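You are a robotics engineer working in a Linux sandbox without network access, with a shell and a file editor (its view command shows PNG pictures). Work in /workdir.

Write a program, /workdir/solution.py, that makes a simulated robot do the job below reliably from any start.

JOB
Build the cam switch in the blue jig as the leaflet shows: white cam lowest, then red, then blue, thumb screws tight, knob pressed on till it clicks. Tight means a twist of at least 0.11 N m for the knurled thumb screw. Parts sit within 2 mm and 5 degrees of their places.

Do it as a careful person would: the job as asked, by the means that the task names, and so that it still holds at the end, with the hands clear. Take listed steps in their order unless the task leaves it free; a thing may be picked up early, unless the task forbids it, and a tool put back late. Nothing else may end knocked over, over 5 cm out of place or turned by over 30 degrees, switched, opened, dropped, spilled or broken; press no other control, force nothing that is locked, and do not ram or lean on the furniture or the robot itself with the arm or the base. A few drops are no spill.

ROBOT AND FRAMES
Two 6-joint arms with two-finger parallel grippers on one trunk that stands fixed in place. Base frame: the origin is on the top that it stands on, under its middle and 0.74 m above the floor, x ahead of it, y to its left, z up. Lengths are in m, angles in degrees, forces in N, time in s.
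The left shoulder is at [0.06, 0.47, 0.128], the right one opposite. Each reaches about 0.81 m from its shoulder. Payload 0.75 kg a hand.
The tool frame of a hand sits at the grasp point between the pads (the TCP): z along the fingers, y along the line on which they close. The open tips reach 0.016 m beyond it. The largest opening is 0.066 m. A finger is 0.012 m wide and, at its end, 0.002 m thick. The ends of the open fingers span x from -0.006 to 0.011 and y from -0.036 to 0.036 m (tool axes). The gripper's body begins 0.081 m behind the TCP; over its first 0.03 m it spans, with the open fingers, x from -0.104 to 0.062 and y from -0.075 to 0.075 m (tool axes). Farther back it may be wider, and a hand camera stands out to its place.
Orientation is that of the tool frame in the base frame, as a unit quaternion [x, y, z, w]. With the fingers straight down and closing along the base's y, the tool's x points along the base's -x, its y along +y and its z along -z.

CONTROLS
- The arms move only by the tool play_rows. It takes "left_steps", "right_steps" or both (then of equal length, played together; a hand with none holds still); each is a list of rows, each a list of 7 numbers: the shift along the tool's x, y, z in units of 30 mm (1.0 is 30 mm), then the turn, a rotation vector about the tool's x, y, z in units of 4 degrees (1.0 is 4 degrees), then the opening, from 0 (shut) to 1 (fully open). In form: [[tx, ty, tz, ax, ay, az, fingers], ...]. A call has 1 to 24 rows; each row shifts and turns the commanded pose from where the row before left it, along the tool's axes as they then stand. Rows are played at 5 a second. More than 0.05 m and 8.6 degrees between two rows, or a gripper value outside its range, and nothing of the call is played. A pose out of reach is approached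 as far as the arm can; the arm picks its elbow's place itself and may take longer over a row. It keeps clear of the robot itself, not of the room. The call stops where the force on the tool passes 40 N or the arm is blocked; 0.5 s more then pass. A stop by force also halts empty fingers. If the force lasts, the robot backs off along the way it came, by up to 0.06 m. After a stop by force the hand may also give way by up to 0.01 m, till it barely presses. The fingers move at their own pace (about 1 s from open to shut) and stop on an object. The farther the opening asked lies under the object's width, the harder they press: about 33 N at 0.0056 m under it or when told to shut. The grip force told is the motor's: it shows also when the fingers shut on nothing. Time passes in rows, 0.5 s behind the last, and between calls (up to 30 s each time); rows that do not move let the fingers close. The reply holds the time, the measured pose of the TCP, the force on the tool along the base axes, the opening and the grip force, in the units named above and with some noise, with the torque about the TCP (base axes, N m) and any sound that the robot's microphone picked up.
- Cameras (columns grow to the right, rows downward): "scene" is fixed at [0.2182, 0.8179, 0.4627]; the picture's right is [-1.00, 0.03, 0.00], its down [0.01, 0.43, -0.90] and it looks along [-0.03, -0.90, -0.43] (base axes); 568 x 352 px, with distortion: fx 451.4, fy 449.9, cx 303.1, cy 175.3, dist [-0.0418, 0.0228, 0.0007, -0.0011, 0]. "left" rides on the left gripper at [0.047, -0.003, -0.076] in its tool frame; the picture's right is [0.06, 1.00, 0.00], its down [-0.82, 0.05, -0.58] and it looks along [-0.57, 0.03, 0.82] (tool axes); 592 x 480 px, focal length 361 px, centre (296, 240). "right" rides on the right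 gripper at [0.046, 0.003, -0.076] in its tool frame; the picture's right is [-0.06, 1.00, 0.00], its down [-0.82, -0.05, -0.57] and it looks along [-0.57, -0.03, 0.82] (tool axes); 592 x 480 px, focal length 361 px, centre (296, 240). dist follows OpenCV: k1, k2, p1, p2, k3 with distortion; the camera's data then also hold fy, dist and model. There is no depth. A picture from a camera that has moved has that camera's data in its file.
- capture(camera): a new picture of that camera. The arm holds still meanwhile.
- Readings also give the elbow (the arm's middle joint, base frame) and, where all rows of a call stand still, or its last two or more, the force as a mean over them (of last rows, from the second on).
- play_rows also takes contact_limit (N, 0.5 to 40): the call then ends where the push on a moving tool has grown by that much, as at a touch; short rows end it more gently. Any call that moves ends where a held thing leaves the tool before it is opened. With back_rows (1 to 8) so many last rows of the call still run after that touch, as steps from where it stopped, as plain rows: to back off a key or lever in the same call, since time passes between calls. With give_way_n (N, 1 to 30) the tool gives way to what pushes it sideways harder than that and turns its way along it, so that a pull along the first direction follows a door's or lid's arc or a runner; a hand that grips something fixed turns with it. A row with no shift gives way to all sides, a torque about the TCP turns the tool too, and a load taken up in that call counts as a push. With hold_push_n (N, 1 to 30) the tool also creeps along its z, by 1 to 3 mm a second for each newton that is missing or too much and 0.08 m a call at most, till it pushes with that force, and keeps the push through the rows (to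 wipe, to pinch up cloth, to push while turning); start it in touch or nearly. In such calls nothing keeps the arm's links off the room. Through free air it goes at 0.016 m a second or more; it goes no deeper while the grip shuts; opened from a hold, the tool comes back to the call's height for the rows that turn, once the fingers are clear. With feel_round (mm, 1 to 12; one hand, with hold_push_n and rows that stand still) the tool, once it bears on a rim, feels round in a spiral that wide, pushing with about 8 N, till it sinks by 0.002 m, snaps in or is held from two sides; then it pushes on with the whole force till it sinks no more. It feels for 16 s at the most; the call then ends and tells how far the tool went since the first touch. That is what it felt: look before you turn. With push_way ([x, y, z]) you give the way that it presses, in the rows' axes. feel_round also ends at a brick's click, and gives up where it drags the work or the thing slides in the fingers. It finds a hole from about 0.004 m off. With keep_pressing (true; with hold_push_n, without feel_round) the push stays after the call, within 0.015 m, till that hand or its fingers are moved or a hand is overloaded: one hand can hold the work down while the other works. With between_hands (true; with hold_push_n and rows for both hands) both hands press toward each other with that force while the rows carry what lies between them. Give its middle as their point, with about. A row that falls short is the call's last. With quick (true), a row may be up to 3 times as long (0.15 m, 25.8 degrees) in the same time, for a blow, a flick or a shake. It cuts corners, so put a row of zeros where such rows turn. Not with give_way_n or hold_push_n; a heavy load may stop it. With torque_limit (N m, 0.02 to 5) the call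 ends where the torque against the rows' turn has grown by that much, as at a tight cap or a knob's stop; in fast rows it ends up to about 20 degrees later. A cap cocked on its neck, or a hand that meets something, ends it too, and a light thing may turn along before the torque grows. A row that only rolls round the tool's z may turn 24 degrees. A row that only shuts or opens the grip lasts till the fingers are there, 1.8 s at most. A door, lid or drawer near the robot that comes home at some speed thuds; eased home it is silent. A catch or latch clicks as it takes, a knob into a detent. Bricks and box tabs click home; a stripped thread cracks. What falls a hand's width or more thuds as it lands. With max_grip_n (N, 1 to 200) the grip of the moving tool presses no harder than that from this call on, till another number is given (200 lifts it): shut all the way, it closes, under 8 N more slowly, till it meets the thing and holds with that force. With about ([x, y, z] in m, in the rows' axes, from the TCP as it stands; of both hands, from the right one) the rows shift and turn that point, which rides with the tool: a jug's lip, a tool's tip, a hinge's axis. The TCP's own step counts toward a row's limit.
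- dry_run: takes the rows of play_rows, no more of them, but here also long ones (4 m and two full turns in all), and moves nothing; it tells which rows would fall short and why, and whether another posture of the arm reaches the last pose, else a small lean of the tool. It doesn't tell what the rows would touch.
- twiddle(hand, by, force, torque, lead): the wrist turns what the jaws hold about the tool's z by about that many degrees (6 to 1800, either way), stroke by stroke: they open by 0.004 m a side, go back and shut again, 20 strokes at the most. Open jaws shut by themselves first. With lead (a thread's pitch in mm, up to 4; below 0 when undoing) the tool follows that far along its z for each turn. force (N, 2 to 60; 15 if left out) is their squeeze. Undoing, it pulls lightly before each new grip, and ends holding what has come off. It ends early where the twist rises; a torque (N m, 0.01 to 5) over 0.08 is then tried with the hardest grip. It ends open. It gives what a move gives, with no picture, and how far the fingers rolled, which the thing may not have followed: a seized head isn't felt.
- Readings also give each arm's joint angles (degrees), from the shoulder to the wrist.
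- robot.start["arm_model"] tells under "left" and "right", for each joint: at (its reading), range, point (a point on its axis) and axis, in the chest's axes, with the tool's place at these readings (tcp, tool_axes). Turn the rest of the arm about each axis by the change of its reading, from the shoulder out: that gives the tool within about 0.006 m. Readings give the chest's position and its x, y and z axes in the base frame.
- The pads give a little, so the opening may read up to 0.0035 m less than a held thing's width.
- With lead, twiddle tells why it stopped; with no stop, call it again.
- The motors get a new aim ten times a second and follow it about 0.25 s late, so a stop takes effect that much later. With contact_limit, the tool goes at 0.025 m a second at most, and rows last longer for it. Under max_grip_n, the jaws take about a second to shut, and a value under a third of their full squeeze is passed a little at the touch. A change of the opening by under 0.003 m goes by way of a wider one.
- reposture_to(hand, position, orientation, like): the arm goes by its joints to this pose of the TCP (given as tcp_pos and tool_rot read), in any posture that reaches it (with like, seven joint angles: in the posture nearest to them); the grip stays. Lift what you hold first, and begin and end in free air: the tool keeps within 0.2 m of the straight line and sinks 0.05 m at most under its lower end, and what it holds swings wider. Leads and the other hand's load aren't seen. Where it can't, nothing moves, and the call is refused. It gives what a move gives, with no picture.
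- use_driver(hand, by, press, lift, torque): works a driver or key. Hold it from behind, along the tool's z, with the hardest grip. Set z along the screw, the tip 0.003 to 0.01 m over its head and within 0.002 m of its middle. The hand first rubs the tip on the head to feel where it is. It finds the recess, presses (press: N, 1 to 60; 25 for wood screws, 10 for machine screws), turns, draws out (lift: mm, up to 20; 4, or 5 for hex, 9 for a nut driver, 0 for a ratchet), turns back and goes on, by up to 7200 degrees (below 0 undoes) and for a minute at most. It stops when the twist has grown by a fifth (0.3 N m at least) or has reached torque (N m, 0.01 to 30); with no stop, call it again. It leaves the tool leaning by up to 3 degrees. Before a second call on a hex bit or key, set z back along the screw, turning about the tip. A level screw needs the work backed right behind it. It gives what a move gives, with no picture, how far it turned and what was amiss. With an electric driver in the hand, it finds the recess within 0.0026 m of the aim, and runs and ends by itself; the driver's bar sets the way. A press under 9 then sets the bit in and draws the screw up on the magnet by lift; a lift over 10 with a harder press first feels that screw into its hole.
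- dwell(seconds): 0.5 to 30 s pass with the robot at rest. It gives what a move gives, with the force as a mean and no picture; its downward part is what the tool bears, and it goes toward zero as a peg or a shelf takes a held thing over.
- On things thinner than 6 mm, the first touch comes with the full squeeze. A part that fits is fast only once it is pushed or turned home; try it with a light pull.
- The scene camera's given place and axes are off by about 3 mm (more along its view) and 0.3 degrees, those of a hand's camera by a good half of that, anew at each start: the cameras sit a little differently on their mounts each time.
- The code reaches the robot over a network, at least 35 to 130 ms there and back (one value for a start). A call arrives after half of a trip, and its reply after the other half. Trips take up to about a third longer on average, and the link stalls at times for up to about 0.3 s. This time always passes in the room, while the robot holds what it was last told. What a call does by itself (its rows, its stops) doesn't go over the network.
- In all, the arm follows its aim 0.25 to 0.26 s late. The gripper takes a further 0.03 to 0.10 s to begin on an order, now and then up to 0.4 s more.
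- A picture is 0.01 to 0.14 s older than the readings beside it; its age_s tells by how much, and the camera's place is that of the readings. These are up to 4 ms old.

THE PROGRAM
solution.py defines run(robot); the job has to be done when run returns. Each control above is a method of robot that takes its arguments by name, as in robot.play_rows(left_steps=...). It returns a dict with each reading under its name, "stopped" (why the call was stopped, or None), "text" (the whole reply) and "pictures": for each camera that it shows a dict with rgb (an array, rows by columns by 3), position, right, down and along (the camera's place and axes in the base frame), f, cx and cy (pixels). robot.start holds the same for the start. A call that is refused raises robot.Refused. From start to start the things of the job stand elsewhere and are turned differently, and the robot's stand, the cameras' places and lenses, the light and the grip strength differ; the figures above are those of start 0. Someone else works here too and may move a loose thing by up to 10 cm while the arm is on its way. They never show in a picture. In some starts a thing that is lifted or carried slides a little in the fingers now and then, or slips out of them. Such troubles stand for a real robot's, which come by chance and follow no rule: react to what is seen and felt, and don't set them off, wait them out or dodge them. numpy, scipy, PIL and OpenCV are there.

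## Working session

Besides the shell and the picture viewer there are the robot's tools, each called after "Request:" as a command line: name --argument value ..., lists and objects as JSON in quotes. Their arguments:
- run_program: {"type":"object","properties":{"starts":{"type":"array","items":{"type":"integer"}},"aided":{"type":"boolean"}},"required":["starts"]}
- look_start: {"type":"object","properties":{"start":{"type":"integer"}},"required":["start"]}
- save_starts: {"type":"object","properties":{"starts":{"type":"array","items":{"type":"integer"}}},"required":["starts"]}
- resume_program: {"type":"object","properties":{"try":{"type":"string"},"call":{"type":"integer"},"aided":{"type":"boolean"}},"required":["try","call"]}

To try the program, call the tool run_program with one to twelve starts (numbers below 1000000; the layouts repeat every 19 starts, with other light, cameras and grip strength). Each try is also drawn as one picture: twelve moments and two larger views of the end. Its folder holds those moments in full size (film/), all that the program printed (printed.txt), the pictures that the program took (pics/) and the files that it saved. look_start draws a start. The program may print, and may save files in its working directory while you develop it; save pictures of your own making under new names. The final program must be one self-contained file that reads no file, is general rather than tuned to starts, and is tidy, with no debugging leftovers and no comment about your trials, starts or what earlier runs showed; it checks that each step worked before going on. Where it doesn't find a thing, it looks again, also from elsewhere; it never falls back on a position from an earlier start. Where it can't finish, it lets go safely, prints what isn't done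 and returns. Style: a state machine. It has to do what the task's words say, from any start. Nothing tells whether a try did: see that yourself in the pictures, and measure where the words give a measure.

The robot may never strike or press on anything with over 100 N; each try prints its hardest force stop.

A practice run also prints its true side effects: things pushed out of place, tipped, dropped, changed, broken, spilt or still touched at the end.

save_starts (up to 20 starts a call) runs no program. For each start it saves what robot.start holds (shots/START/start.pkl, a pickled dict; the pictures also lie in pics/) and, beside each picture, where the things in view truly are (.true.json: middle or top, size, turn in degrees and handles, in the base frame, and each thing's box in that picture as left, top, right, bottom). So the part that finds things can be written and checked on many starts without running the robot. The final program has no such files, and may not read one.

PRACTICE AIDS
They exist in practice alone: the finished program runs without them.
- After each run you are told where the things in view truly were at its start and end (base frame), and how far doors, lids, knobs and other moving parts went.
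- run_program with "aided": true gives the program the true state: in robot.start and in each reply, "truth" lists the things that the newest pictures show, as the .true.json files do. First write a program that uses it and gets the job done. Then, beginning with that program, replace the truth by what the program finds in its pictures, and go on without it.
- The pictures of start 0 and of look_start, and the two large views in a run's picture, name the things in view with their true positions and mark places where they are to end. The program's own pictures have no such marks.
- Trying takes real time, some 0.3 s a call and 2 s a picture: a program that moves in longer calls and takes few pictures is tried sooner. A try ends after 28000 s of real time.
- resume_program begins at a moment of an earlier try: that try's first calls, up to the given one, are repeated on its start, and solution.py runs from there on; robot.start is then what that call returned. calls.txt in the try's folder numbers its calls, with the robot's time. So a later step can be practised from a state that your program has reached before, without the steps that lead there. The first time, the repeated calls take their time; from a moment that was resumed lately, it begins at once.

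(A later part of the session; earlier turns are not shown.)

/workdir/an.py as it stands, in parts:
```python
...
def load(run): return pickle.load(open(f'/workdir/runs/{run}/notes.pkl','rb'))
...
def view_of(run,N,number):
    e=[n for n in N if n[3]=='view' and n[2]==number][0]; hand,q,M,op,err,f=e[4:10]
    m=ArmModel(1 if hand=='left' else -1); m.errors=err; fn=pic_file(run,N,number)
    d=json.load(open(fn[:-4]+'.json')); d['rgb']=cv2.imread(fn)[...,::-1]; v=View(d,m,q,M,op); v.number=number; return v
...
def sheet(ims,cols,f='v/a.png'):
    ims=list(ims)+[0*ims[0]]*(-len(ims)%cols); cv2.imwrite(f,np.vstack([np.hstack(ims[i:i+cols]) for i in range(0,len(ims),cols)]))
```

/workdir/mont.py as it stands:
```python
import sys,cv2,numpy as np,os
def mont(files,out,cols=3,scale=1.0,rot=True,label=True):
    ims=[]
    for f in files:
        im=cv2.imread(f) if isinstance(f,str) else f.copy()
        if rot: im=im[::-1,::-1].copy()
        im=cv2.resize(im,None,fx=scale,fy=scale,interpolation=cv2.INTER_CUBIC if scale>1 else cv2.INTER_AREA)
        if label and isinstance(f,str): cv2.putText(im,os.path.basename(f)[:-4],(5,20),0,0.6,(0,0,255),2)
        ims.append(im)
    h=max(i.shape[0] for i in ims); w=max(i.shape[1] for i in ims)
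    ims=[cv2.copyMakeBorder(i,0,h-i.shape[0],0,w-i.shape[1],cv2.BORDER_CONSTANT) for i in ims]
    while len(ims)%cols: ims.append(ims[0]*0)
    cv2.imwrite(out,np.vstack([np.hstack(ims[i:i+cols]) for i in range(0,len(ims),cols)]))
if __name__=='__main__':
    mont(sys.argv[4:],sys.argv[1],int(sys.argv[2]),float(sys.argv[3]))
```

Request:
run_program --starts '[0,1,3,4,5,7,9,10,12,14,16,18]' --aided true

```text
start 0: the program ran to its end; ended at 972 s after 422 calls; force stops 0; side effects: none; picture: runs/025_start0/film.png
truly, at the start (base frame, m): switch foot middle [0.183, -0.086, 0.014], turned 89.0 degrees; contact deck middle [0.175, -0.185, 0.012], turned 73.0 degrees; white cam middle [0.254, 0.0, 0.013], turned 81.0 degrees; contact bridge middle [0.204, -0.018, 0.007], turned 70.0 degrees; contact bridge middle [0.262, 0.074, 0.007], turned 55.0 degrees; contact deck middle [0.087, -0.296, 0.012], turned 94.0 degrees; red cam middle [0.303, 0.023, 0.013], turned 92.0 degrees; contact bridge middle [0.199, 0.116, 0.007], turned 118.0 degrees; contact bridge middle [0.186, 0.174, 0.007], turned 83.0 degrees; contact deck middle [0.001, -0.157, 0.012], turned 82.0 degrees; blue cam middle [0.313, 0.126, 0.013], turned -177.0 degrees; contact bridge middle [0.142, 0.166, 0.007], turned 109.0 degrees; contact bridge middle [0.153, 0.248, 0.007], turned 54.0 degrees; detent housing middle [0.296, -0.182, 0.01], turned 75.0 degrees; star wheel middle [0.295, 0.268, 0.02], turned 87.0 degrees; front plate middle [-0.022, -0.256, 0.007], turned 86.0 degrees
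truly, at the end (base frame, m): switch foot middle [0.11, -0.02, 0.03], turned 90.0 degrees; contact deck middle [0.153, -0.12, 0.012], turned 83.0 degrees; white cam middle [0.254, 0.0, 0.013], turned 81.0 degrees; contact bridge middle [0.205, -0.034, 0.005], turned -65.0 degrees; contact bridge middle [0.262, 0.074, 0.007], turned 55.0 degrees; contact deck middle [0.11, -0.02, 0.046], turned 90.0 degrees; contact bridge middle [0.199, 0.116, 0.007], turned 118.0 degrees; contact bridge middle [0.109, -0.034, 0.057], turned 130.0 degrees; contact deck middle [0.001, -0.157, 0.012], turned 82.0 degrees; blue cam middle [0.313, 0.126, 0.013], turned -177.0 degrees; contact bridge middle [0.132, 0.267, 0.005], turned 95.0 degrees; contact bridge middle [0.214, 0.234, 0.005], turned 64.0 degrees; detent housing middle [-0.016, -0.135, 0.027], turned -117.0 degrees; star wheel middle [0.191, -0.015, 0.02], turned 25.0 degrees; front plate middle [0.051, -0.157, 0.018], turned 79.0 degrees; dial ring middle [0.167, 0.306, 0.005], turned 93.0 degrees
['finish', 2]

start 1: the program ran to its end; ended at 930 s after 418 calls; force stops 0; side effects: cs cam white on the floor; picture: runs/025_start1/film.png
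truly, at the start (base frame, m): switch foot middle [0.254, -0.042, 0.014], turned 83.0 degrees; contact deck middle [0.239, -0.136, 0.012], turned 100.0 degrees; white cam middle [0.308, 0.056, 0.013], turned 78.0 degrees; contact bridge middle [0.168, 0.012, 0.007], turned 122.0 degrees; contact bridge middle [0.213, 0.03, 0.007], turned 92.0 degrees; contact deck middle [0.166, -0.295, 0.012], turned 101.0 degrees; red cam middle [0.175, 0.119, 0.013], turned 27.0 degrees; contact bridge middle [0.229, 0.165, 0.007], turned 72.0 degrees; contact bridge middle [0.174, 0.07, 0.007], turned 101.0 degrees; contact deck middle [-0.029, -0.194, 0.012], turned 96.0 degrees; blue cam middle [0.247, 0.246, 0.013], turned 166.0 degrees; contact bridge middle [0.183, 0.251, 0.007], turned 91.0 degrees; contact bridge middle [0.165, 0.215, 0.007], turned 111.0 degrees; detent housing middle [0.28, -0.235, 0.01], turned 88.0 degrees; star wheel middle [0.303, 0.3, 0.02], turned 76.0 degrees; front plate middle [0.038, -0.285, 0.007], turned 54.0 degrees
truly, at the end (base frame, m): switch foot middle [0.11, -0.02, 0.03], turned 90.0 degrees; contact deck middle [0.145, -0.157, 0.012], turned 111.0 degrees; contact bridge middle [0.168, 0.012, 0.007], turned 122.0 degrees; contact bridge middle [0.213, 0.03, 0.007], turned 92.0 degrees; contact deck middle [0.111, -0.02, 0.046], turned 90.0 degrees; red cam middle [0.192, 0.214, 0.013], turned 72.0 degrees; contact bridge middle [0.109, -0.02, 0.052], turned 173.0 degrees; contact deck middle [0.2, 0.06, 0.019], turned 84.0 degrees; blue cam middle [0.185, 0.19, 0.013], turned 35.0 degrees; contact bridge middle [0.116, 0.293, 0.005], turned 20.0 degrees; contact bridge middle [0.165, 0.215, 0.007], turned 111.0 degrees;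 detent housing middle [0.072, -0.296, 0.017], turned 38.0 degrees; star wheel middle [0.303, 0.3, 0.02], turned 76.0 degrees; front plate middle [0.038, -0.284, 0.007], turned 54.0 degrees; dial ring middle [0.166, 0.303, 0.005], turned 164.0 degrees; knurled thumb screw middle [0.228, -0.022, 0.006], turned 172.0 degrees
['finish', 2]

start 3: the program ran to its end; ended at 1030 s after 429 calls; force stops 0; side effects: none; picture: runs/025_start3/film.png
truly, at the start (base frame, m): switch foot middle [0.048, 0.156, 0.014], turned -68.0 degrees; contact deck middle [0.15, 0.199, 0.012], turned -97.0 degrees; white cam middle [-0.008, -0.083, 0.013], turned -102.0 degrees; contact bridge middle [0.259, -0.071, 0.007], turned -121.0 degrees; contact deck middle [0.128, 0.306, 0.012], turned -66.0 degrees; red cam middle [0.121, -0.033, 0.013], turned -97.0 degrees; contact bridge middle [0.169, -0.084, 0.007], turned -119.0 degrees; contact deck middle [0.251, 0.122, 0.012], turned -50.0 degrees; blue cam middle [-0.018, -0.13, 0.013], turned -36.0 degrees; detent housing middle [0.036, 0.286, 0.01], turned -73.0 degrees; star wheel middle [0.05, -0.28, 0.02], turned -54.0 degrees; front plate middle [0.237, 0.262, 0.007], turned -96.0 degrees; dial ring middle [0.207, -0.31, 0.005], turned -79.0 degrees; knurled thumb screw middle [0.251, -0.121, 0.054], turned -90.0 degrees; knurled thumb screw middle [0.251, -0.169, 0.054], turned -90.0 degrees; bar knob middle [0.308, -0.278, 0.014], turned -57.0 degrees
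truly, at the end (base frame, m): switch foot middle [0.19, 0.02, 0.03], turned -90.0 degrees; contact deck middle [0.15, 0.2, 0.012], turned -94.0 degrees; white cam middle [0.033, -0.421, 0.011], turned 84.0 degrees; contact bridge middle [0.092, -0.13, 0.007], turned -85.0 degrees; contact bridge middle [0.268, -0.057, 0.007], turned -76.0 degrees; contact deck middle [0.191, 0.02, 0.046], turned -90.0 degrees; red cam middle [0.122, 0.007, 0.013], turned -153.0 degrees; contact bridge middle [0.136, -0.19, 0.005], turned -111.0 degrees; contact bridge middle [0.244, 0.227, 0.012], turned 87.0 degrees; contact deck middle [0.251, 0.122, 0.012], turned -50.0 degrees; blue cam middle [-0.018, -0.13, 0.013], turned -36.0 degrees; contact bridge middle [0.043, -0.062, 0.007], turned 84.0 degrees; contact bridge middle [0.155, -0.157, 0.007], turned -110.0 degrees; detent housing middle [0.119, -0.052, 0.018], turned -19.0 degrees; star wheel middle [0.274, -0.094, 0.01], turned -110.0 degrees; front plate middle [0.152, 0.22, 0.028], turned 10.0 degrees
['finish', 2]

start 4: the program ran to its end; ended at 993 s after 465 calls; force stops 0; side effects: none; picture: runs/025_start4/film.png
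truly, at the start (base frame, m): switch foot middle [0.259, -0.061, 0.014], turned 117.0 degrees; contact deck middle [0.227, -0.171, 0.012], turned 113.0 degrees; white cam middle [0.151, 0.054, 0.013], turned 108.0 degrees; contact bridge middle [0.264, 0.101, 0.007], turned 62.0 degrees; contact bridge middle [0.159, 0.11, 0.007], turned 103.0 degrees; contact deck middle [0.146, -0.315, 0.012], turned 63.0 degrees; red cam middle [0.277, 0.171, 0.013], turned 90.0 degrees; contact bridge middle [0.216, 0.102, 0.007], turned 86.0 degrees; contact bridge middle [0.044, 0.063, 0.007], turned 82.0 degrees; contact deck middle [0.014, -0.142, 0.012], turned 99.0 degrees; blue cam middle [0.223, 0.256, 0.013], turned -169.0 degrees; contact bridge middle [0.188, 0.143, 0.007], turned 112.0 degrees; contact bridge middle [0.12, 0.239, 0.007], turned 70.0 degrees; detent housing middle [0.237, -0.302, 0.01], turned 102.0 degrees; star wheel middle [0.271, 0.29, 0.02], turned 87.0 degrees; front plate middle [-0.056, -0.243, 0.007], turned 78.0 degrees
truly, at the end (base frame, m): switch foot middle [0.11, -0.02, 0.03], turned 90.0 degrees; contact bridge middle [0.264, 0.101, 0.007], turned 62.0 degrees; contact bridge middle [0.159, 0.11, 0.007], turned 103.0 degrees; contact deck middle [0.111, -0.019, 0.046], turned 90.0 degrees; red cam middle [0.109, -0.039, 0.065], turned -164.0 degrees; contact bridge middle [0.217, 0.098, 0.007], turned 83.0 degrees; contact deck middle [0.014, -0.142, 0.012], turned 99.0 degrees; blue cam middle [0.136, 0.191, 0.01], turned 123.0 degrees; contact bridge middle [0.33, 0.232, 0.005], turned 3.0 degrees; detent housing middle [-0.029, -0.272, 0.017], turned 41.0 degrees; star wheel middle [0.108, -0.001, 0.072], turned -23.0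 degrees; front plate middle [-0.056, -0.243, 0.007], turned 78.0 degrees; dial ring middle [0.134, 0.296, 0.005], turned 119.0 degrees; knurled thumb screw middle [0.15, 0.141, 0.005], turned 61.0 degrees; knurled thumb screw middle [-0.029, 0.268, 0.006], turned 51.0 degrees; bar knob middle [0.287, 0.207, 0.011], turned -30.0 degrees
['finish', 3]

start 5: the program ran to its end; ended at 872 s after 408 calls; force stops 0; side effects: none; picture: runs/025_start5/film.png
truly, at the start (base frame, m): switch foot middle [0.116, 0.0, 0.014], turned -94.0 degrees; contact deck middle [0.062, 0.118, 0.012], turned -87.0 degrees; white cam middle [0.061, -0.071, 0.013], turned -82.0 degrees; contact bridge middle [0.056, -0.138, 0.007], turned -49.0 degrees; contact bridge middle [0.189, -0.114, 0.007], turned -70.0 degrees; contact deck middle [0.156, 0.223, 0.012], turned -97.0 degrees; red cam middle [0.01, -0.101, 0.013], turned -125.0 degrees; contact bridge middle [0.149, -0.179, 0.007], turned -105.0 degrees; contact bridge middle [0.134, -0.096, 0.007], turned -88.0 degrees; contact deck middle [0.215, 0.067, 0.012], turned -90.0 degrees; blue cam middle [-0.012, -0.198, 0.013], turned 12.0 degrees; contact bridge middle [0.081, -0.199, 0.007], turned -81.0 degrees; contact bridge middle [0.178, -0.217, 0.007], turned -75.0 degrees; detent housing middle [0.061, 0.276, 0.01], turned -117.0 degrees; star wheel middle [0.064, -0.315, 0.02], turned -101.0 degrees; front plate middle [0.263, 0.286, 0.007], turned -123.0 degrees
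truly, at the end (base frame, m): switch foot middle [0.19, -0.03, 0.03], turned -90.0 degrees; contact deck middle [0.062, 0.118, 0.012], turned -87.0 degrees; white cam middle [0.061, -0.071, 0.013], turned -82.0 degrees; contact bridge middle [0.056, -0.138, 0.007], turned -49.0 degrees; contact bridge middle [0.133, -0.146, 0.007], turned -72.0 degrees; contact deck middle [0.157, 0.223, 0.012], turned -96.0 degrees; red cam middle [0.192, -0.263, 0.01], turned 11.0 degrees; contact bridge middle [0.145, -0.178, 0.007], turned -98.0 degrees; contact bridge middle [0.149, -0.155, 0.007], turned -62.0 degrees; contact deck middle [0.191, -0.029, 0.046], turned -90.0 degrees; blue cam middle [0.181, -0.044, 0.077], turned 166.0 degrees; contact bridge middle [0.339, -0.049, 0.005], turned 25.0 degrees; contact bridge middle [0.173, -0.224, 0.007], turned -90.0 degrees; detent housing middle [0.184, 0.248, 0.026], turned 170.0 degrees; star wheel middle [0.323, -0.222, 0.01], turned 148.0 degrees; front plate middle [0.263, 0.286, 0.007], turned -123.0 degrees
['finish', 2]

start 7: the program ran to its end; ended at 922 s after 390 calls; force stops 0; side effects: none; picture: runs/025_start7/film.png
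truly, at the start (base frame, m): switch foot middle [0.291, -0.092, 0.014], turned 106.0 degrees; contact deck middle [0.156, -0.167, 0.012], turned 117.0 degrees; white cam middle [0.306, 0.078, 0.013], turned 130.0 degrees; contact bridge middle [0.124, 0.069, 0.007], turned 94.0 degrees; contact bridge middle [0.189, 0.012, 0.007], turned 115.0 degrees; contact deck middle [0.17, -0.27, 0.012], turned 90.0 degrees; red cam middle [0.306, 0.124, 0.013], turned 68.0 degrees; contact bridge middle [0.159, 0.118, 0.007], turned 95.0 degrees; contact bridge middle [0.189, 0.173, 0.007], turned 82.0 degrees; contact deck middle [0.041, -0.201, 0.012], turned 60.0 degrees; blue cam middle [0.179, 0.225, 0.013], turned -169.0 degrees; contact bridge middle [0.226, 0.251, 0.007], turned 86.0 degrees; contact bridge middle [0.234, 0.09, 0.007], turned 94.0 degrees; detent housing middle [0.283, -0.229, 0.01], turned 122.0 degrees; star wheel middle [0.284, 0.292, 0.02], turned 89.0 degrees; front plate middle [0.048, -0.342, 0.007], turned 100.0 degrees
truly, at the end (base frame, m): switch foot middle [0.11, -0.02, 0.03], turned 90.0 degrees; contact deck middle [0.155, -0.164, 0.012], turned 111.0 degrees; white cam middle [0.112, -0.002, 0.047], turned 47.0 degrees; contact bridge middle [0.2, 0.155, 0.005], turned 68.0 degrees; contact bridge middle [0.128, 0.25, 0.005], turned -30.0 degrees; contact deck middle [0.17, -0.269, 0.012], turned 90.0 degrees; red cam middle [0.112, 0.164, 0.01], turned 46.0 degrees; contact bridge middle [0.159, 0.118, 0.007], turned 95.0 degrees; contact bridge middle [0.183, 0.174, 0.007], turned 80.0 degrees; contact deck middle [0.041, -0.201, 0.012], turned 60.0 degrees; blue cam middle [0.179, 0.225, 0.013], turned -169.0 degrees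; contact bridge middle [0.237, 0.032, 0.005], turned 39.0 degrees; contact bridge middle [0.234, 0.09, 0.007], turned 94.0 degrees; detent housing middle [0.139, -0.237, 0.023], turned 129.0 degrees; star wheel middle [0.262, 0.138, 0.01], turned -178.0 degrees; front plate middle [0.182, -0.289, 0.026], turned 154.0 degrees
['finish', 1]

start 9: the program ran to its end; ended at 951 s after 427 calls; force stops 0; side effects: none; picture: runs/025_start9/film.png
truly, at the start (base frame, m): switch foot middle [0.209, -0.023, 0.014], turned 108.0 degrees; contact deck middle [0.259, -0.117, 0.012], turned 86.0 degrees; white cam middle [0.291, 0.072, 0.013], turned 94.0 degrees; contact bridge middle [0.236, 0.079, 0.007], turned 61.0 degrees; contact deck middle [0.156, -0.328, 0.012], turned 82.0 degrees; red cam middle [0.198, 0.226, 0.013], turned 39.0 degrees; contact bridge middle [0.224, 0.173, 0.007], turned 74.0 degrees; contact bridge middle [0.266, 0.113, 0.007], turned 86.0 degrees; contact deck middle [0.129, -0.139, 0.012], turned 60.0 degrees; blue cam middle [0.28, 0.15, 0.013], turned 148.0 degrees; contact bridge middle [0.159, 0.128, 0.007], turned 68.0 degrees; contact bridge middle [0.123, 0.167, 0.007], turned 107.0 degrees; detent housing middle [0.259, -0.251, 0.01], turned 89.0 degrees; star wheel middle [0.248, 0.277, 0.02], turned 79.0 degrees; front plate middle [0.005, -0.273, 0.007], turned 95.0 degrees; dial ring middle [0.155, 0.304, 0.005], turned 128.0 degrees
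truly, at the end (base frame, m): switch foot middle [0.11, -0.02, 0.03], turned 90.0 degrees; contact deck middle [0.259, -0.117, 0.012], turned 86.0 degrees; white cam middle [0.192, 0.134, 0.013], turned 179.0 degrees; contact bridge middle [0.235, 0.078, 0.007], turned 61.0 degrees; contact bridge middle [0.201, -0.255, 0.005], turned 18.0 degrees; contact deck middle [0.11, -0.02, 0.046], turned 90.0 degrees; red cam middle [0.153, -0.268, 0.01], turned -73.0 degrees; contact bridge middle [0.169, -0.073, 0.007], turned 114.0 degrees; contact bridge middle [0.111, -0.022, 0.054], turned -113.0 degrees; contact deck middle [0.067, -0.141, 0.012], turned 70.0 degrees; blue cam middle [0.249, -0.236, 0.01], turned -108.0 degrees; contact bridge middle [0.123, 0.143, 0.007], turned 135.0 degrees; contact bridge middle [0.094, 0.132, 0.007], turned 37.0 degrees; detent housing middle [0.315, 0.086, 0.01], turned 103.0 degrees; star wheel middle [0.294, -0.02, 0.01], turned 167.0 degrees; front plate middle [0.089, -0.159, 0.027], turned 22.0 degrees
['finish', 2]

start 10: the program ran to its end; ended at 1023 s after 390 calls; force stops 0; side effects: none; picture: runs/025_start10/film.png
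truly, at the start (base frame, m): switch foot middle [0.038, 0.14, 0.014], turned -113.0 degrees; contact deck middle [0.151, 0.158, 0.012], turned -120.0 degrees; white cam middle [0.071, -0.041, 0.013], turned -39.0 degrees; contact bridge middle [0.205, -0.075, 0.007], turned -114.0 degrees; contact bridge middle [0.154, -0.101, 0.007], turned -110.0 degrees; contact deck middle [0.135, 0.293, 0.012], turned -85.0 degrees; red cam middle [0.16, -0.162, 0.013], turned -143.0 degrees; contact bridge middle [0.119, -0.047, 0.007], turned -56.0 degrees; contact bridge middle [0.032, -0.086, 0.007], turned -85.0 degrees; contact deck middle [0.269, 0.119, 0.012], turned -70.0 degrees; blue cam middle [0.022, -0.187, 0.013], turned -53.0 degrees; contact bridge middle [0.078, -0.236, 0.007], turned -81.0 degrees; contact bridge middle [0.103, -0.152, 0.007], turned -66.0 degrees; detent housing middle [0.037, 0.28, 0.01], turned -102.0 degrees; star wheel middle [-0.014, -0.267, 0.02], turned -67.0 degrees; front plate middle [0.343, 0.31, 0.007], turned -90.0 degrees
truly, at the end (base frame, m): switch foot middle [0.19, 0.02, 0.03], turned -90.0 degrees; contact deck middle [0.151, 0.158, 0.012], turned -120.0 degrees; white cam middle [0.007, -0.065, 0.013], turned -112.0 degrees; contact bridge middle [0.21, -0.073, 0.007], turned -123.0 degrees; contact bridge middle [0.152, -0.105, 0.007], turned -117.0 degrees; contact deck middle [0.086, -0.05, 0.012], turned 59.0 degrees; red cam middle [0.158, -0.087, 0.013], turned -127.0 degrees; contact bridge middle [0.292, -0.019, 0.005], turned -90.0 degrees; contact bridge middle [0.114, -0.166, 0.005], turned -69.0 degrees; contact deck middle [0.269, 0.119, 0.012], turned -69.0 degrees; blue cam middle [0.022, -0.187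, 0.013], turned -53.0 degrees; contact bridge middle [0.193, -0.086, 0.005], turned -81.0 degrees; contact bridge middle [0.1, -0.141, 0.007], turned -67.0 degrees; detent housing middle [0.037, 0.28, 0.01], turned -102.0 degrees; star wheel middle [0.35, 0.052, 0.02], turned 28.0 degrees; front plate middle [0.305, 0.08, 0.017], turned -155.0 degrees
['finish', 1]

start 12: the program ran to its end; ended at 1002 s after 436 calls; force stops 0; side effects: none; picture: runs/025_start12/film.png
truly, at the start (base frame, m): switch foot middle [0.001, 0.162, 0.014], turned -79.0 degrees; contact deck middle [0.145, 0.166, 0.012], turned -96.0 degrees; white cam middle [0.012, -0.105, 0.013], turned -63.0 degrees; contact bridge middle [0.128, -0.008, 0.007], turned -115.0 degrees; contact bridge middle [0.255, -0.017, 0.007], turned -87.0 degrees; contact deck middle [0.175, 0.3, 0.012], turned -51.0 degrees; red cam middle [0.131, -0.131, 0.013], turned -91.0 degrees; contact bridge middle [0.106, -0.076, 0.007], turned -87.0 degrees; contact bridge middle [0.176, -0.128, 0.007], turned -78.0 degrees; contact deck middle [0.271, 0.073, 0.012], turned -72.0 degrees; blue cam middle [0.078, -0.161, 0.013], turned -47.0 degrees; contact bridge middle [0.146, -0.27, 0.007], turned -87.0 degrees; contact bridge middle [0.146, -0.192, 0.007], turned -64.0 degrees; detent housing middle [0.016, 0.272, 0.01], turned -76.0 degrees; star wheel middle [-0.006, -0.282, 0.02], turned -72.0 degrees; front plate middle [0.27, 0.317, 0.007], turned -115.0 degrees
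truly, at the end (base frame, m): switch foot middle [0.19, 0.02, 0.03], turned -90.0 degrees; contact deck middle [0.145, 0.166, 0.012], turned -96.0 degrees; white cam middle [0.146, 0.29, 0.01], turned -69.0 degrees; contact bridge middle [0.364, -0.141, 0.005], turned 106.0 degrees; contact bridge middle [0.19, -0.001, 0.044], turned -90.0 degrees; contact deck middle [0.19, 0.019, 0.046], turned -90.0 degrees; red cam middle [0.143, -0.103, 0.013], turned -146.0 degrees; contact bridge middle [0.106, -0.076, 0.007], turned -87.0 degrees; contact bridge middle [0.176, -0.128, 0.007], turned -78.0 degrees; contact deck middle [0.271, 0.073, 0.012], turned -72.0 degrees; blue cam middle [0.067, 0.177, 0.013], turned -105.0 degrees; contact bridge middle [0.109, -0.189, 0.005], turned 17.0 degrees; contact bridge middle [0.096, -0.168, 0.005], turned -125.0 degrees; detent housing middle [0.176, 0.357, 0.01], turned 162.0 degrees; star wheel middle [0.165, 0.031, 0.072], turned -51.0 degrees; front plate middle [0.27, 0.318, 0.007], turned -114.0 degrees
['finish', 3]

start 14: the program ran to its end; ended at 972 s after 435 calls; force stops 0; side effects: none; picture: runs/025_start14/film.png
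truly, at the start (base frame, m): switch foot middle [0.209, -0.057, 0.014], turned 95.0 degrees; contact deck middle [0.158, -0.182, 0.012], turned 59.0 degrees; white cam middle [0.326, 0.026, 0.013], turned 120.0 degrees; contact bridge middle [0.21, 0.101, 0.007], turned 109.0 degrees; contact bridge middle [0.268, 0.018, 0.007], turned 120.0 degrees; contact deck middle [0.117, -0.307, 0.012], turned 95.0 degrees; red cam middle [0.163, 0.052, 0.013], turned 60.0 degrees; contact bridge middle [0.218, 0.032, 0.007], turned 82.0 degrees; contact bridge middle [0.072, 0.07, 0.007], turned 110.0 degrees; contact deck middle [0.04, -0.146, 0.012], turned 124.0 degrees; blue cam middle [0.217, 0.236, 0.013], turned 131.0 degrees; contact bridge middle [0.151, 0.094, 0.007], turned 87.0 degrees; contact bridge middle [0.121, 0.183, 0.007], turned 105.0 degrees; detent housing middle [0.274, -0.161, 0.01], turned 57.0 degrees; star wheel middle [0.162, 0.353, 0.02], turned 83.0 degrees; front plate middle [0.031, -0.286, 0.007], turned 68.0 degrees
truly, at the end (base frame, m): switch foot middle [0.11, -0.02, 0.03], turned 90.0 degrees; contact deck middle [0.157, -0.182, 0.012], turned 59.0 degrees; white cam middle [0.194, 0.213, 0.01], turned 157.0 degrees; contact bridge middle [0.21, 0.101, 0.007], turned 109.0 degrees; contact deck middle [0.11, -0.02, 0.046], turned 90.0 degrees; red cam middle [0.163, 0.052, 0.013], turned 60.0 degrees; contact bridge middle [0.21, 0.057, 0.007], turned -44.0 degrees; contact bridge middle [0.34, 0.321, 0.005], turned 144.0 degrees; contact deck middle [0.04, -0.146, 0.012], turned 124.0 degrees; blue cam middle [0.124, -0.028, 0.065], turned 125.0 degrees; contact bridge middle [0.311, -0.077, 0.005], turned -108.0 degrees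; contact bridge middle [0.11, 0.183, 0.007], turned 99.0 degrees; detent housing middle [0.254, 0.032, 0.017], turned 12.0 degrees; star wheel middle [0.162, 0.353, 0.02], turned 83.0 degrees; front plate middle [0.161, -0.202, 0.025], turned -29.0 degrees; dial ring middle [0.153, 0.153, 0.005], turned -56.0 degrees
['finish', 2]

start 16: the program ran to its end; ended at 917 s after 395 calls; force stops 0; side effects: cs dial on the floor; picture: runs/025_start16/film.png
truly, at the start (base frame, m): switch foot middle [0.282, -0.117, 0.014], turned 128.0 degrees; contact deck middle [0.173, -0.125, 0.012], turned 76.0 degrees; white cam middle [0.253, 0.091, 0.013], turned 97.0 degrees; contact bridge middle [0.297, 0.046, 0.007], turned 68.0 degrees; contact bridge middle [0.187, 0.064, 0.007], turned 60.0 degrees; contact deck middle [0.133, -0.295, 0.012], turned 85.0 degrees; red cam middle [0.304, 0.118, 0.013], turned 91.0 degrees; contact bridge middle [0.222, 0.145, 0.007], turned 63.0 degrees; contact bridge middle [0.14, 0.182, 0.007], turned 80.0 degrees; contact deck middle [0.033, -0.21, 0.012], turned 94.0 degrees; blue cam middle [0.317, 0.212, 0.013], turned 165.0 degrees; contact bridge middle [0.218, 0.216, 0.007], turned 65.0 degrees; contact bridge middle [0.069, 0.21, 0.007], turned 86.0 degrees; detent housing middle [0.284, -0.266, 0.01], turned 96.0 degrees; star wheel middle [0.26, 0.305, 0.02], turned 81.0 degrees; front plate middle [0.043, -0.302, 0.007], turned 56.0 degrees
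truly, at the end (base frame, m): switch foot middle [0.11, -0.02, 0.03], turned 90.0 degrees; contact deck middle [0.173, -0.125, 0.012], turned 76.0 degrees; white cam middle [0.253, 0.091, 0.013], turned 97.0 degrees; contact bridge middle [0.297, 0.046, 0.007], turned 68.0 degrees; contact bridge middle [0.024, 0.225, 0.005], turned 99.0 degrees; contact deck middle [0.203, -0.216, 0.012], turned 101.0 degrees; red cam middle [0.221, -0.32, 0.013], turned -110.0 degrees; contact bridge middle [0.242, 0.135, 0.007], turned -114.0 degrees; contact bridge middle [0.14, 0.182, 0.007], turned 80.0 degrees; contact deck middle [0.033, -0.21, 0.012], turned 94.0 degrees; blue cam middle [0.187, -0.009, 0.01], turned 113.0 degrees; contact bridge middle [0.052, 0.222, 0.005], turned -20.0 degrees; contact bridge middle [0.296, -0.204, 0.007], turned -1.0 degrees; detent housing middle [0.253, -0.292, 0.01], turned -45.0 degrees; star wheel middle [0.259, 0.304, 0.02], turned 81.0 degrees; front plate middle [0.043, -0.302, 0.007], turned 56.0 degrees
['finish', 1]

start 18: the program ran to its end; ended at 914 s after 390 calls; force stops 0; side effects: cs screw on the floor; picture: runs/025_start18/film.png
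truly, at the start (base frame, m): switch foot middle [0.106, 0.004, 0.014], turned -71.0 degrees; contact deck middle [0.059, 0.114, 0.012], turned -96.0 degrees; white cam middle [-0.007, -0.151, 0.013], turned -82.0 degrees; contact bridge middle [0.015, -0.07, 0.007], turned -75.0 degrees; contact bridge middle [0.12, -0.072, 0.007], turned -119.0 degrees; contact deck middle [0.153, 0.136, 0.012], turned -71.0 degrees; red cam middle [0.092, -0.196, 0.013], turned -134.0 degrees; contact bridge middle [0.142, -0.136, 0.007], turned -110.0 degrees; contact bridge middle [0.209, -0.108, 0.007], turned -65.0 degrees; contact deck middle [0.236, 0.16, 0.012], turned -88.0 degrees; blue cam middle [-0.023, -0.276, 0.013], turned -15.0 degrees; contact bridge middle [0.033, -0.161, 0.007], turned -54.0 degrees; contact bridge middle [0.193, -0.278, 0.007], turned -80.0 degrees; detent housing middle [0.158, 0.248, 0.01], turned -90.0 degrees; star wheel middle [-0.012, -0.332, 0.02], turned -47.0 degrees; front plate middle [0.281, 0.274, 0.007], turned -117.0 degrees
truly, at the end (base frame, m): switch foot middle [0.19, -0.03, 0.03], turned -90.0 degrees; contact deck middle [0.059, 0.114, 0.012], turned -96.0 degrees; white cam middle [-0.007, -0.151, 0.013], turned -82.0 degrees; contact bridge middle [0.064, -0.257, 0.005], turned -142.0 degrees; contact bridge middle [0.162, -0.105, 0.008], turned -76.0 degrees; contact deck middle [0.139, 0.294, 0.02], turned 1.0 degrees; red cam middle [0.138, -0.205, 0.01], turned -5.0 degrees; contact bridge middle [0.043, -0.199, 0.005], turned 4.0 degrees; contact bridge middle [0.231, -0.104, 0.007], turned -70.0 degrees; contact deck middle [0.237, 0.16, 0.012], turned -87.0 degrees; blue cam middle [0.007, -0.271, 0.011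], turned 9.0 degrees; contact bridge middle [0.033, -0.16, 0.007], turned -54.0 degrees; contact bridge middle [0.13, -0.006, 0.007], turned 153.0 degrees; detent housing middle [0.157, 0.247, 0.01], turned -89.0 degrees; star wheel middle [0.066, -0.15, 0.01], turned 178.0 degrees; front plate middle [0.281, 0.274, 0.007], turned -117.0 degrees
['finish', 1]
```

```bash
cd /workdir && export OMP_NUM_THREADS=1 && cat > dd.py <<'E'
from an import *
TN={'bridge':'contact bridge','deck':'contact deck','screw':'knurled thumb screw','plate':'front plate','housing':'detent housing','knob':'bar knob','foot':'switch foot'}
def cases(pat='025'):
    out=[]
    for r in sorted(glob.glob(f'runs/{pat}_start*/notes.pkl')):
        r=r.split('/')[1]; N,C=load(r); known=[t for t in C[0][2].get('truth',[])] if C[0][2] else []
        seen=[]
        for n in N:
            if n[3]!='drop': continue
            name,mode,at,views,before,after,jig,built=n[4:]
            # truth: entries of that name that were not listed at that place before the drop
            old=[t for c in C[:views[0]-8] if c[2] for t in c[2].get('truth',[]) if t['name']==TN.get(name,name)]
            new=[t for v in views for t in C[v-1][2]['truth'] if t['name']==TN.get(name,name) and all(math.dist(t['centre'],o['centre'])>0.004 for o in old)]
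            new.sort(key=lambda t:-min([math.dist(t['centre'],o['centre']) for o in old]+[1]))
            out.append(dict(run=r,name=name,mode=mode,at=at,views=views,before=before,after=after,jig=jig,built=built,truth=new[0] if new else None))
    return out
if __name__=='__main__':
    K=cases(); pickle.dump(K,open('drops.pkl','wb')); from collections import defaultdict; D=defaultdict(list)
    for i,c in enumerate(K):
        t=c['truth']
        found=t and any(n==c['name'] and np.linalg.norm(p[:2,3]-1000*np.array(t['centre'][:2]))<14 for n,p,_ in c['after'])
        D[c['name']].append(f"{i}{c['mode'][0]}:"+(f"{t.get('tilt',0):.0f}/z{1000*t['centre'][2]:.0f}/d{np.linalg.norm(c['at'][:2]-1000*np.array(t['centre'][:2])):.0f}{'*' if found else ''}" if t else '?'))
    for k,v in D.items(): print(k,' '.join(v))
E
python dd.py
```

```text
star wheel 0t:0/z20/d46 28t:? 36s:? 69s:104/z10/d156 80s:? 96s:? 99t:104/z10/d79 109t:101/z10/d45 120p:104/z10/d91
red cam 1t:90/z10/d86 20p:0/z13/d2* 24t:0/z13/d91* 54t:? 73t:90/z10/d74 91s:? 100t:90/z10/d21 112s:? 125t:90/z10/d77
deck 2p:0/z12/d76* 17p:? 25p:? 59p:0/z12/d24* 68p:18/z20/d31
screw 3t:? 5s:? 14t:? 15t:? 27p:? 31s:? 32p:? 38t:? 42t:? 50t:? 56t:? 60t:? 66p:? 67p:? 75t:? 77p:? 87p:? 89p:? 102t:? 104t:? 108t:? 113t:? 118t:? 122t:?
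housing 4p:1/z27/d8 18p:13/z17/d16 37p:180/z10/d85 48p:15/z17/d6 62p:0/z10/d9* 76p:? 86p:13/z17/d16 97p:27/z26/d13 116p:31/z23/d15 126p:?
bridge 6t:90/z5/d13 7t:90/z5/d86 10s:? 11t:90/z5/d59 12t:90/z5/d113 21s:? 22t:90/z5/d44 26t:? 30p:90/z5/d9 35p:90/z5/d51 39p:90/z5/d40 40t:90/z5/d38 44t:90/z5/d65 51p:0/z7/d2* 52s:? 53t:90/z5/d84 55p:90/z5/d8 61t:? 71p:90/z5/d50 72t:144/z8/d48 74s:180/z7/d43 81t:90/z12/d20 83t:0/z7/d71* 84p:180/z7/d91 88p:90/z5/d69 92p:0/z7/d80* 95p:90/z5/d11 98t:90/z5/d72 105p:0/z7/d4* 107t:90/z5/d70 114t:90/z5/d60 115t:90/z5/d26 119t:90/z5/d106 121t:? 123s:?
plate 8p:24/z18/d46 29p:22/z17/d29 49p:1/z25/d1 79p:6/z28/d4 111p:6/z26/d5 124p:8/z27/d7
knob 9t:? 16s:? 23t:? 41s:? 46t:? 58s:? 70t:? 85s:? 90t:? 103p:? 110t:?
blue cam 13p:0/z13/d1* 34t:? 47s:? 63s:? 65p:90/z11/d101 94t:90/z10/d21 106s:11/z77/d11 127t:?
white cam 19t:90/z-730/d395 33t:? 43t:90/z10/d66 82t:90/z11/d155 93t:? 117s:?
dial ring 45p:? 57p:? 64t:? 78t:0/z5/d52* 101s:? 128s:24/z12/d43
```

```bash
cd /workdir && export OMP_NUM_THREADS=1 && cat > _a.py <<'E'
from an import *
K=pickle.load(open('drops.pkl','rb')); ims=[]
for i in [3,14,15,27,5,9,16,103,10,21,47,36]:
    c=K[i]; N,C=load(c['run']); v=view_of(c['run'],N,c['views'][0]); im=cv2.resize(cv2.rotate(v.rgb[...,::-1],cv2.ROTATE_180),(444,360),interpolation=cv2.INTER_AREA)
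    cv2.putText(im,f"{i} {c['name']} {c['mode']}",(4,16),0,.55,(0,0,255),1,cv2.LINE_AA); ims.append(im)
sheet(ims,4)
E
python _a.py
```

```text
(no output)
```

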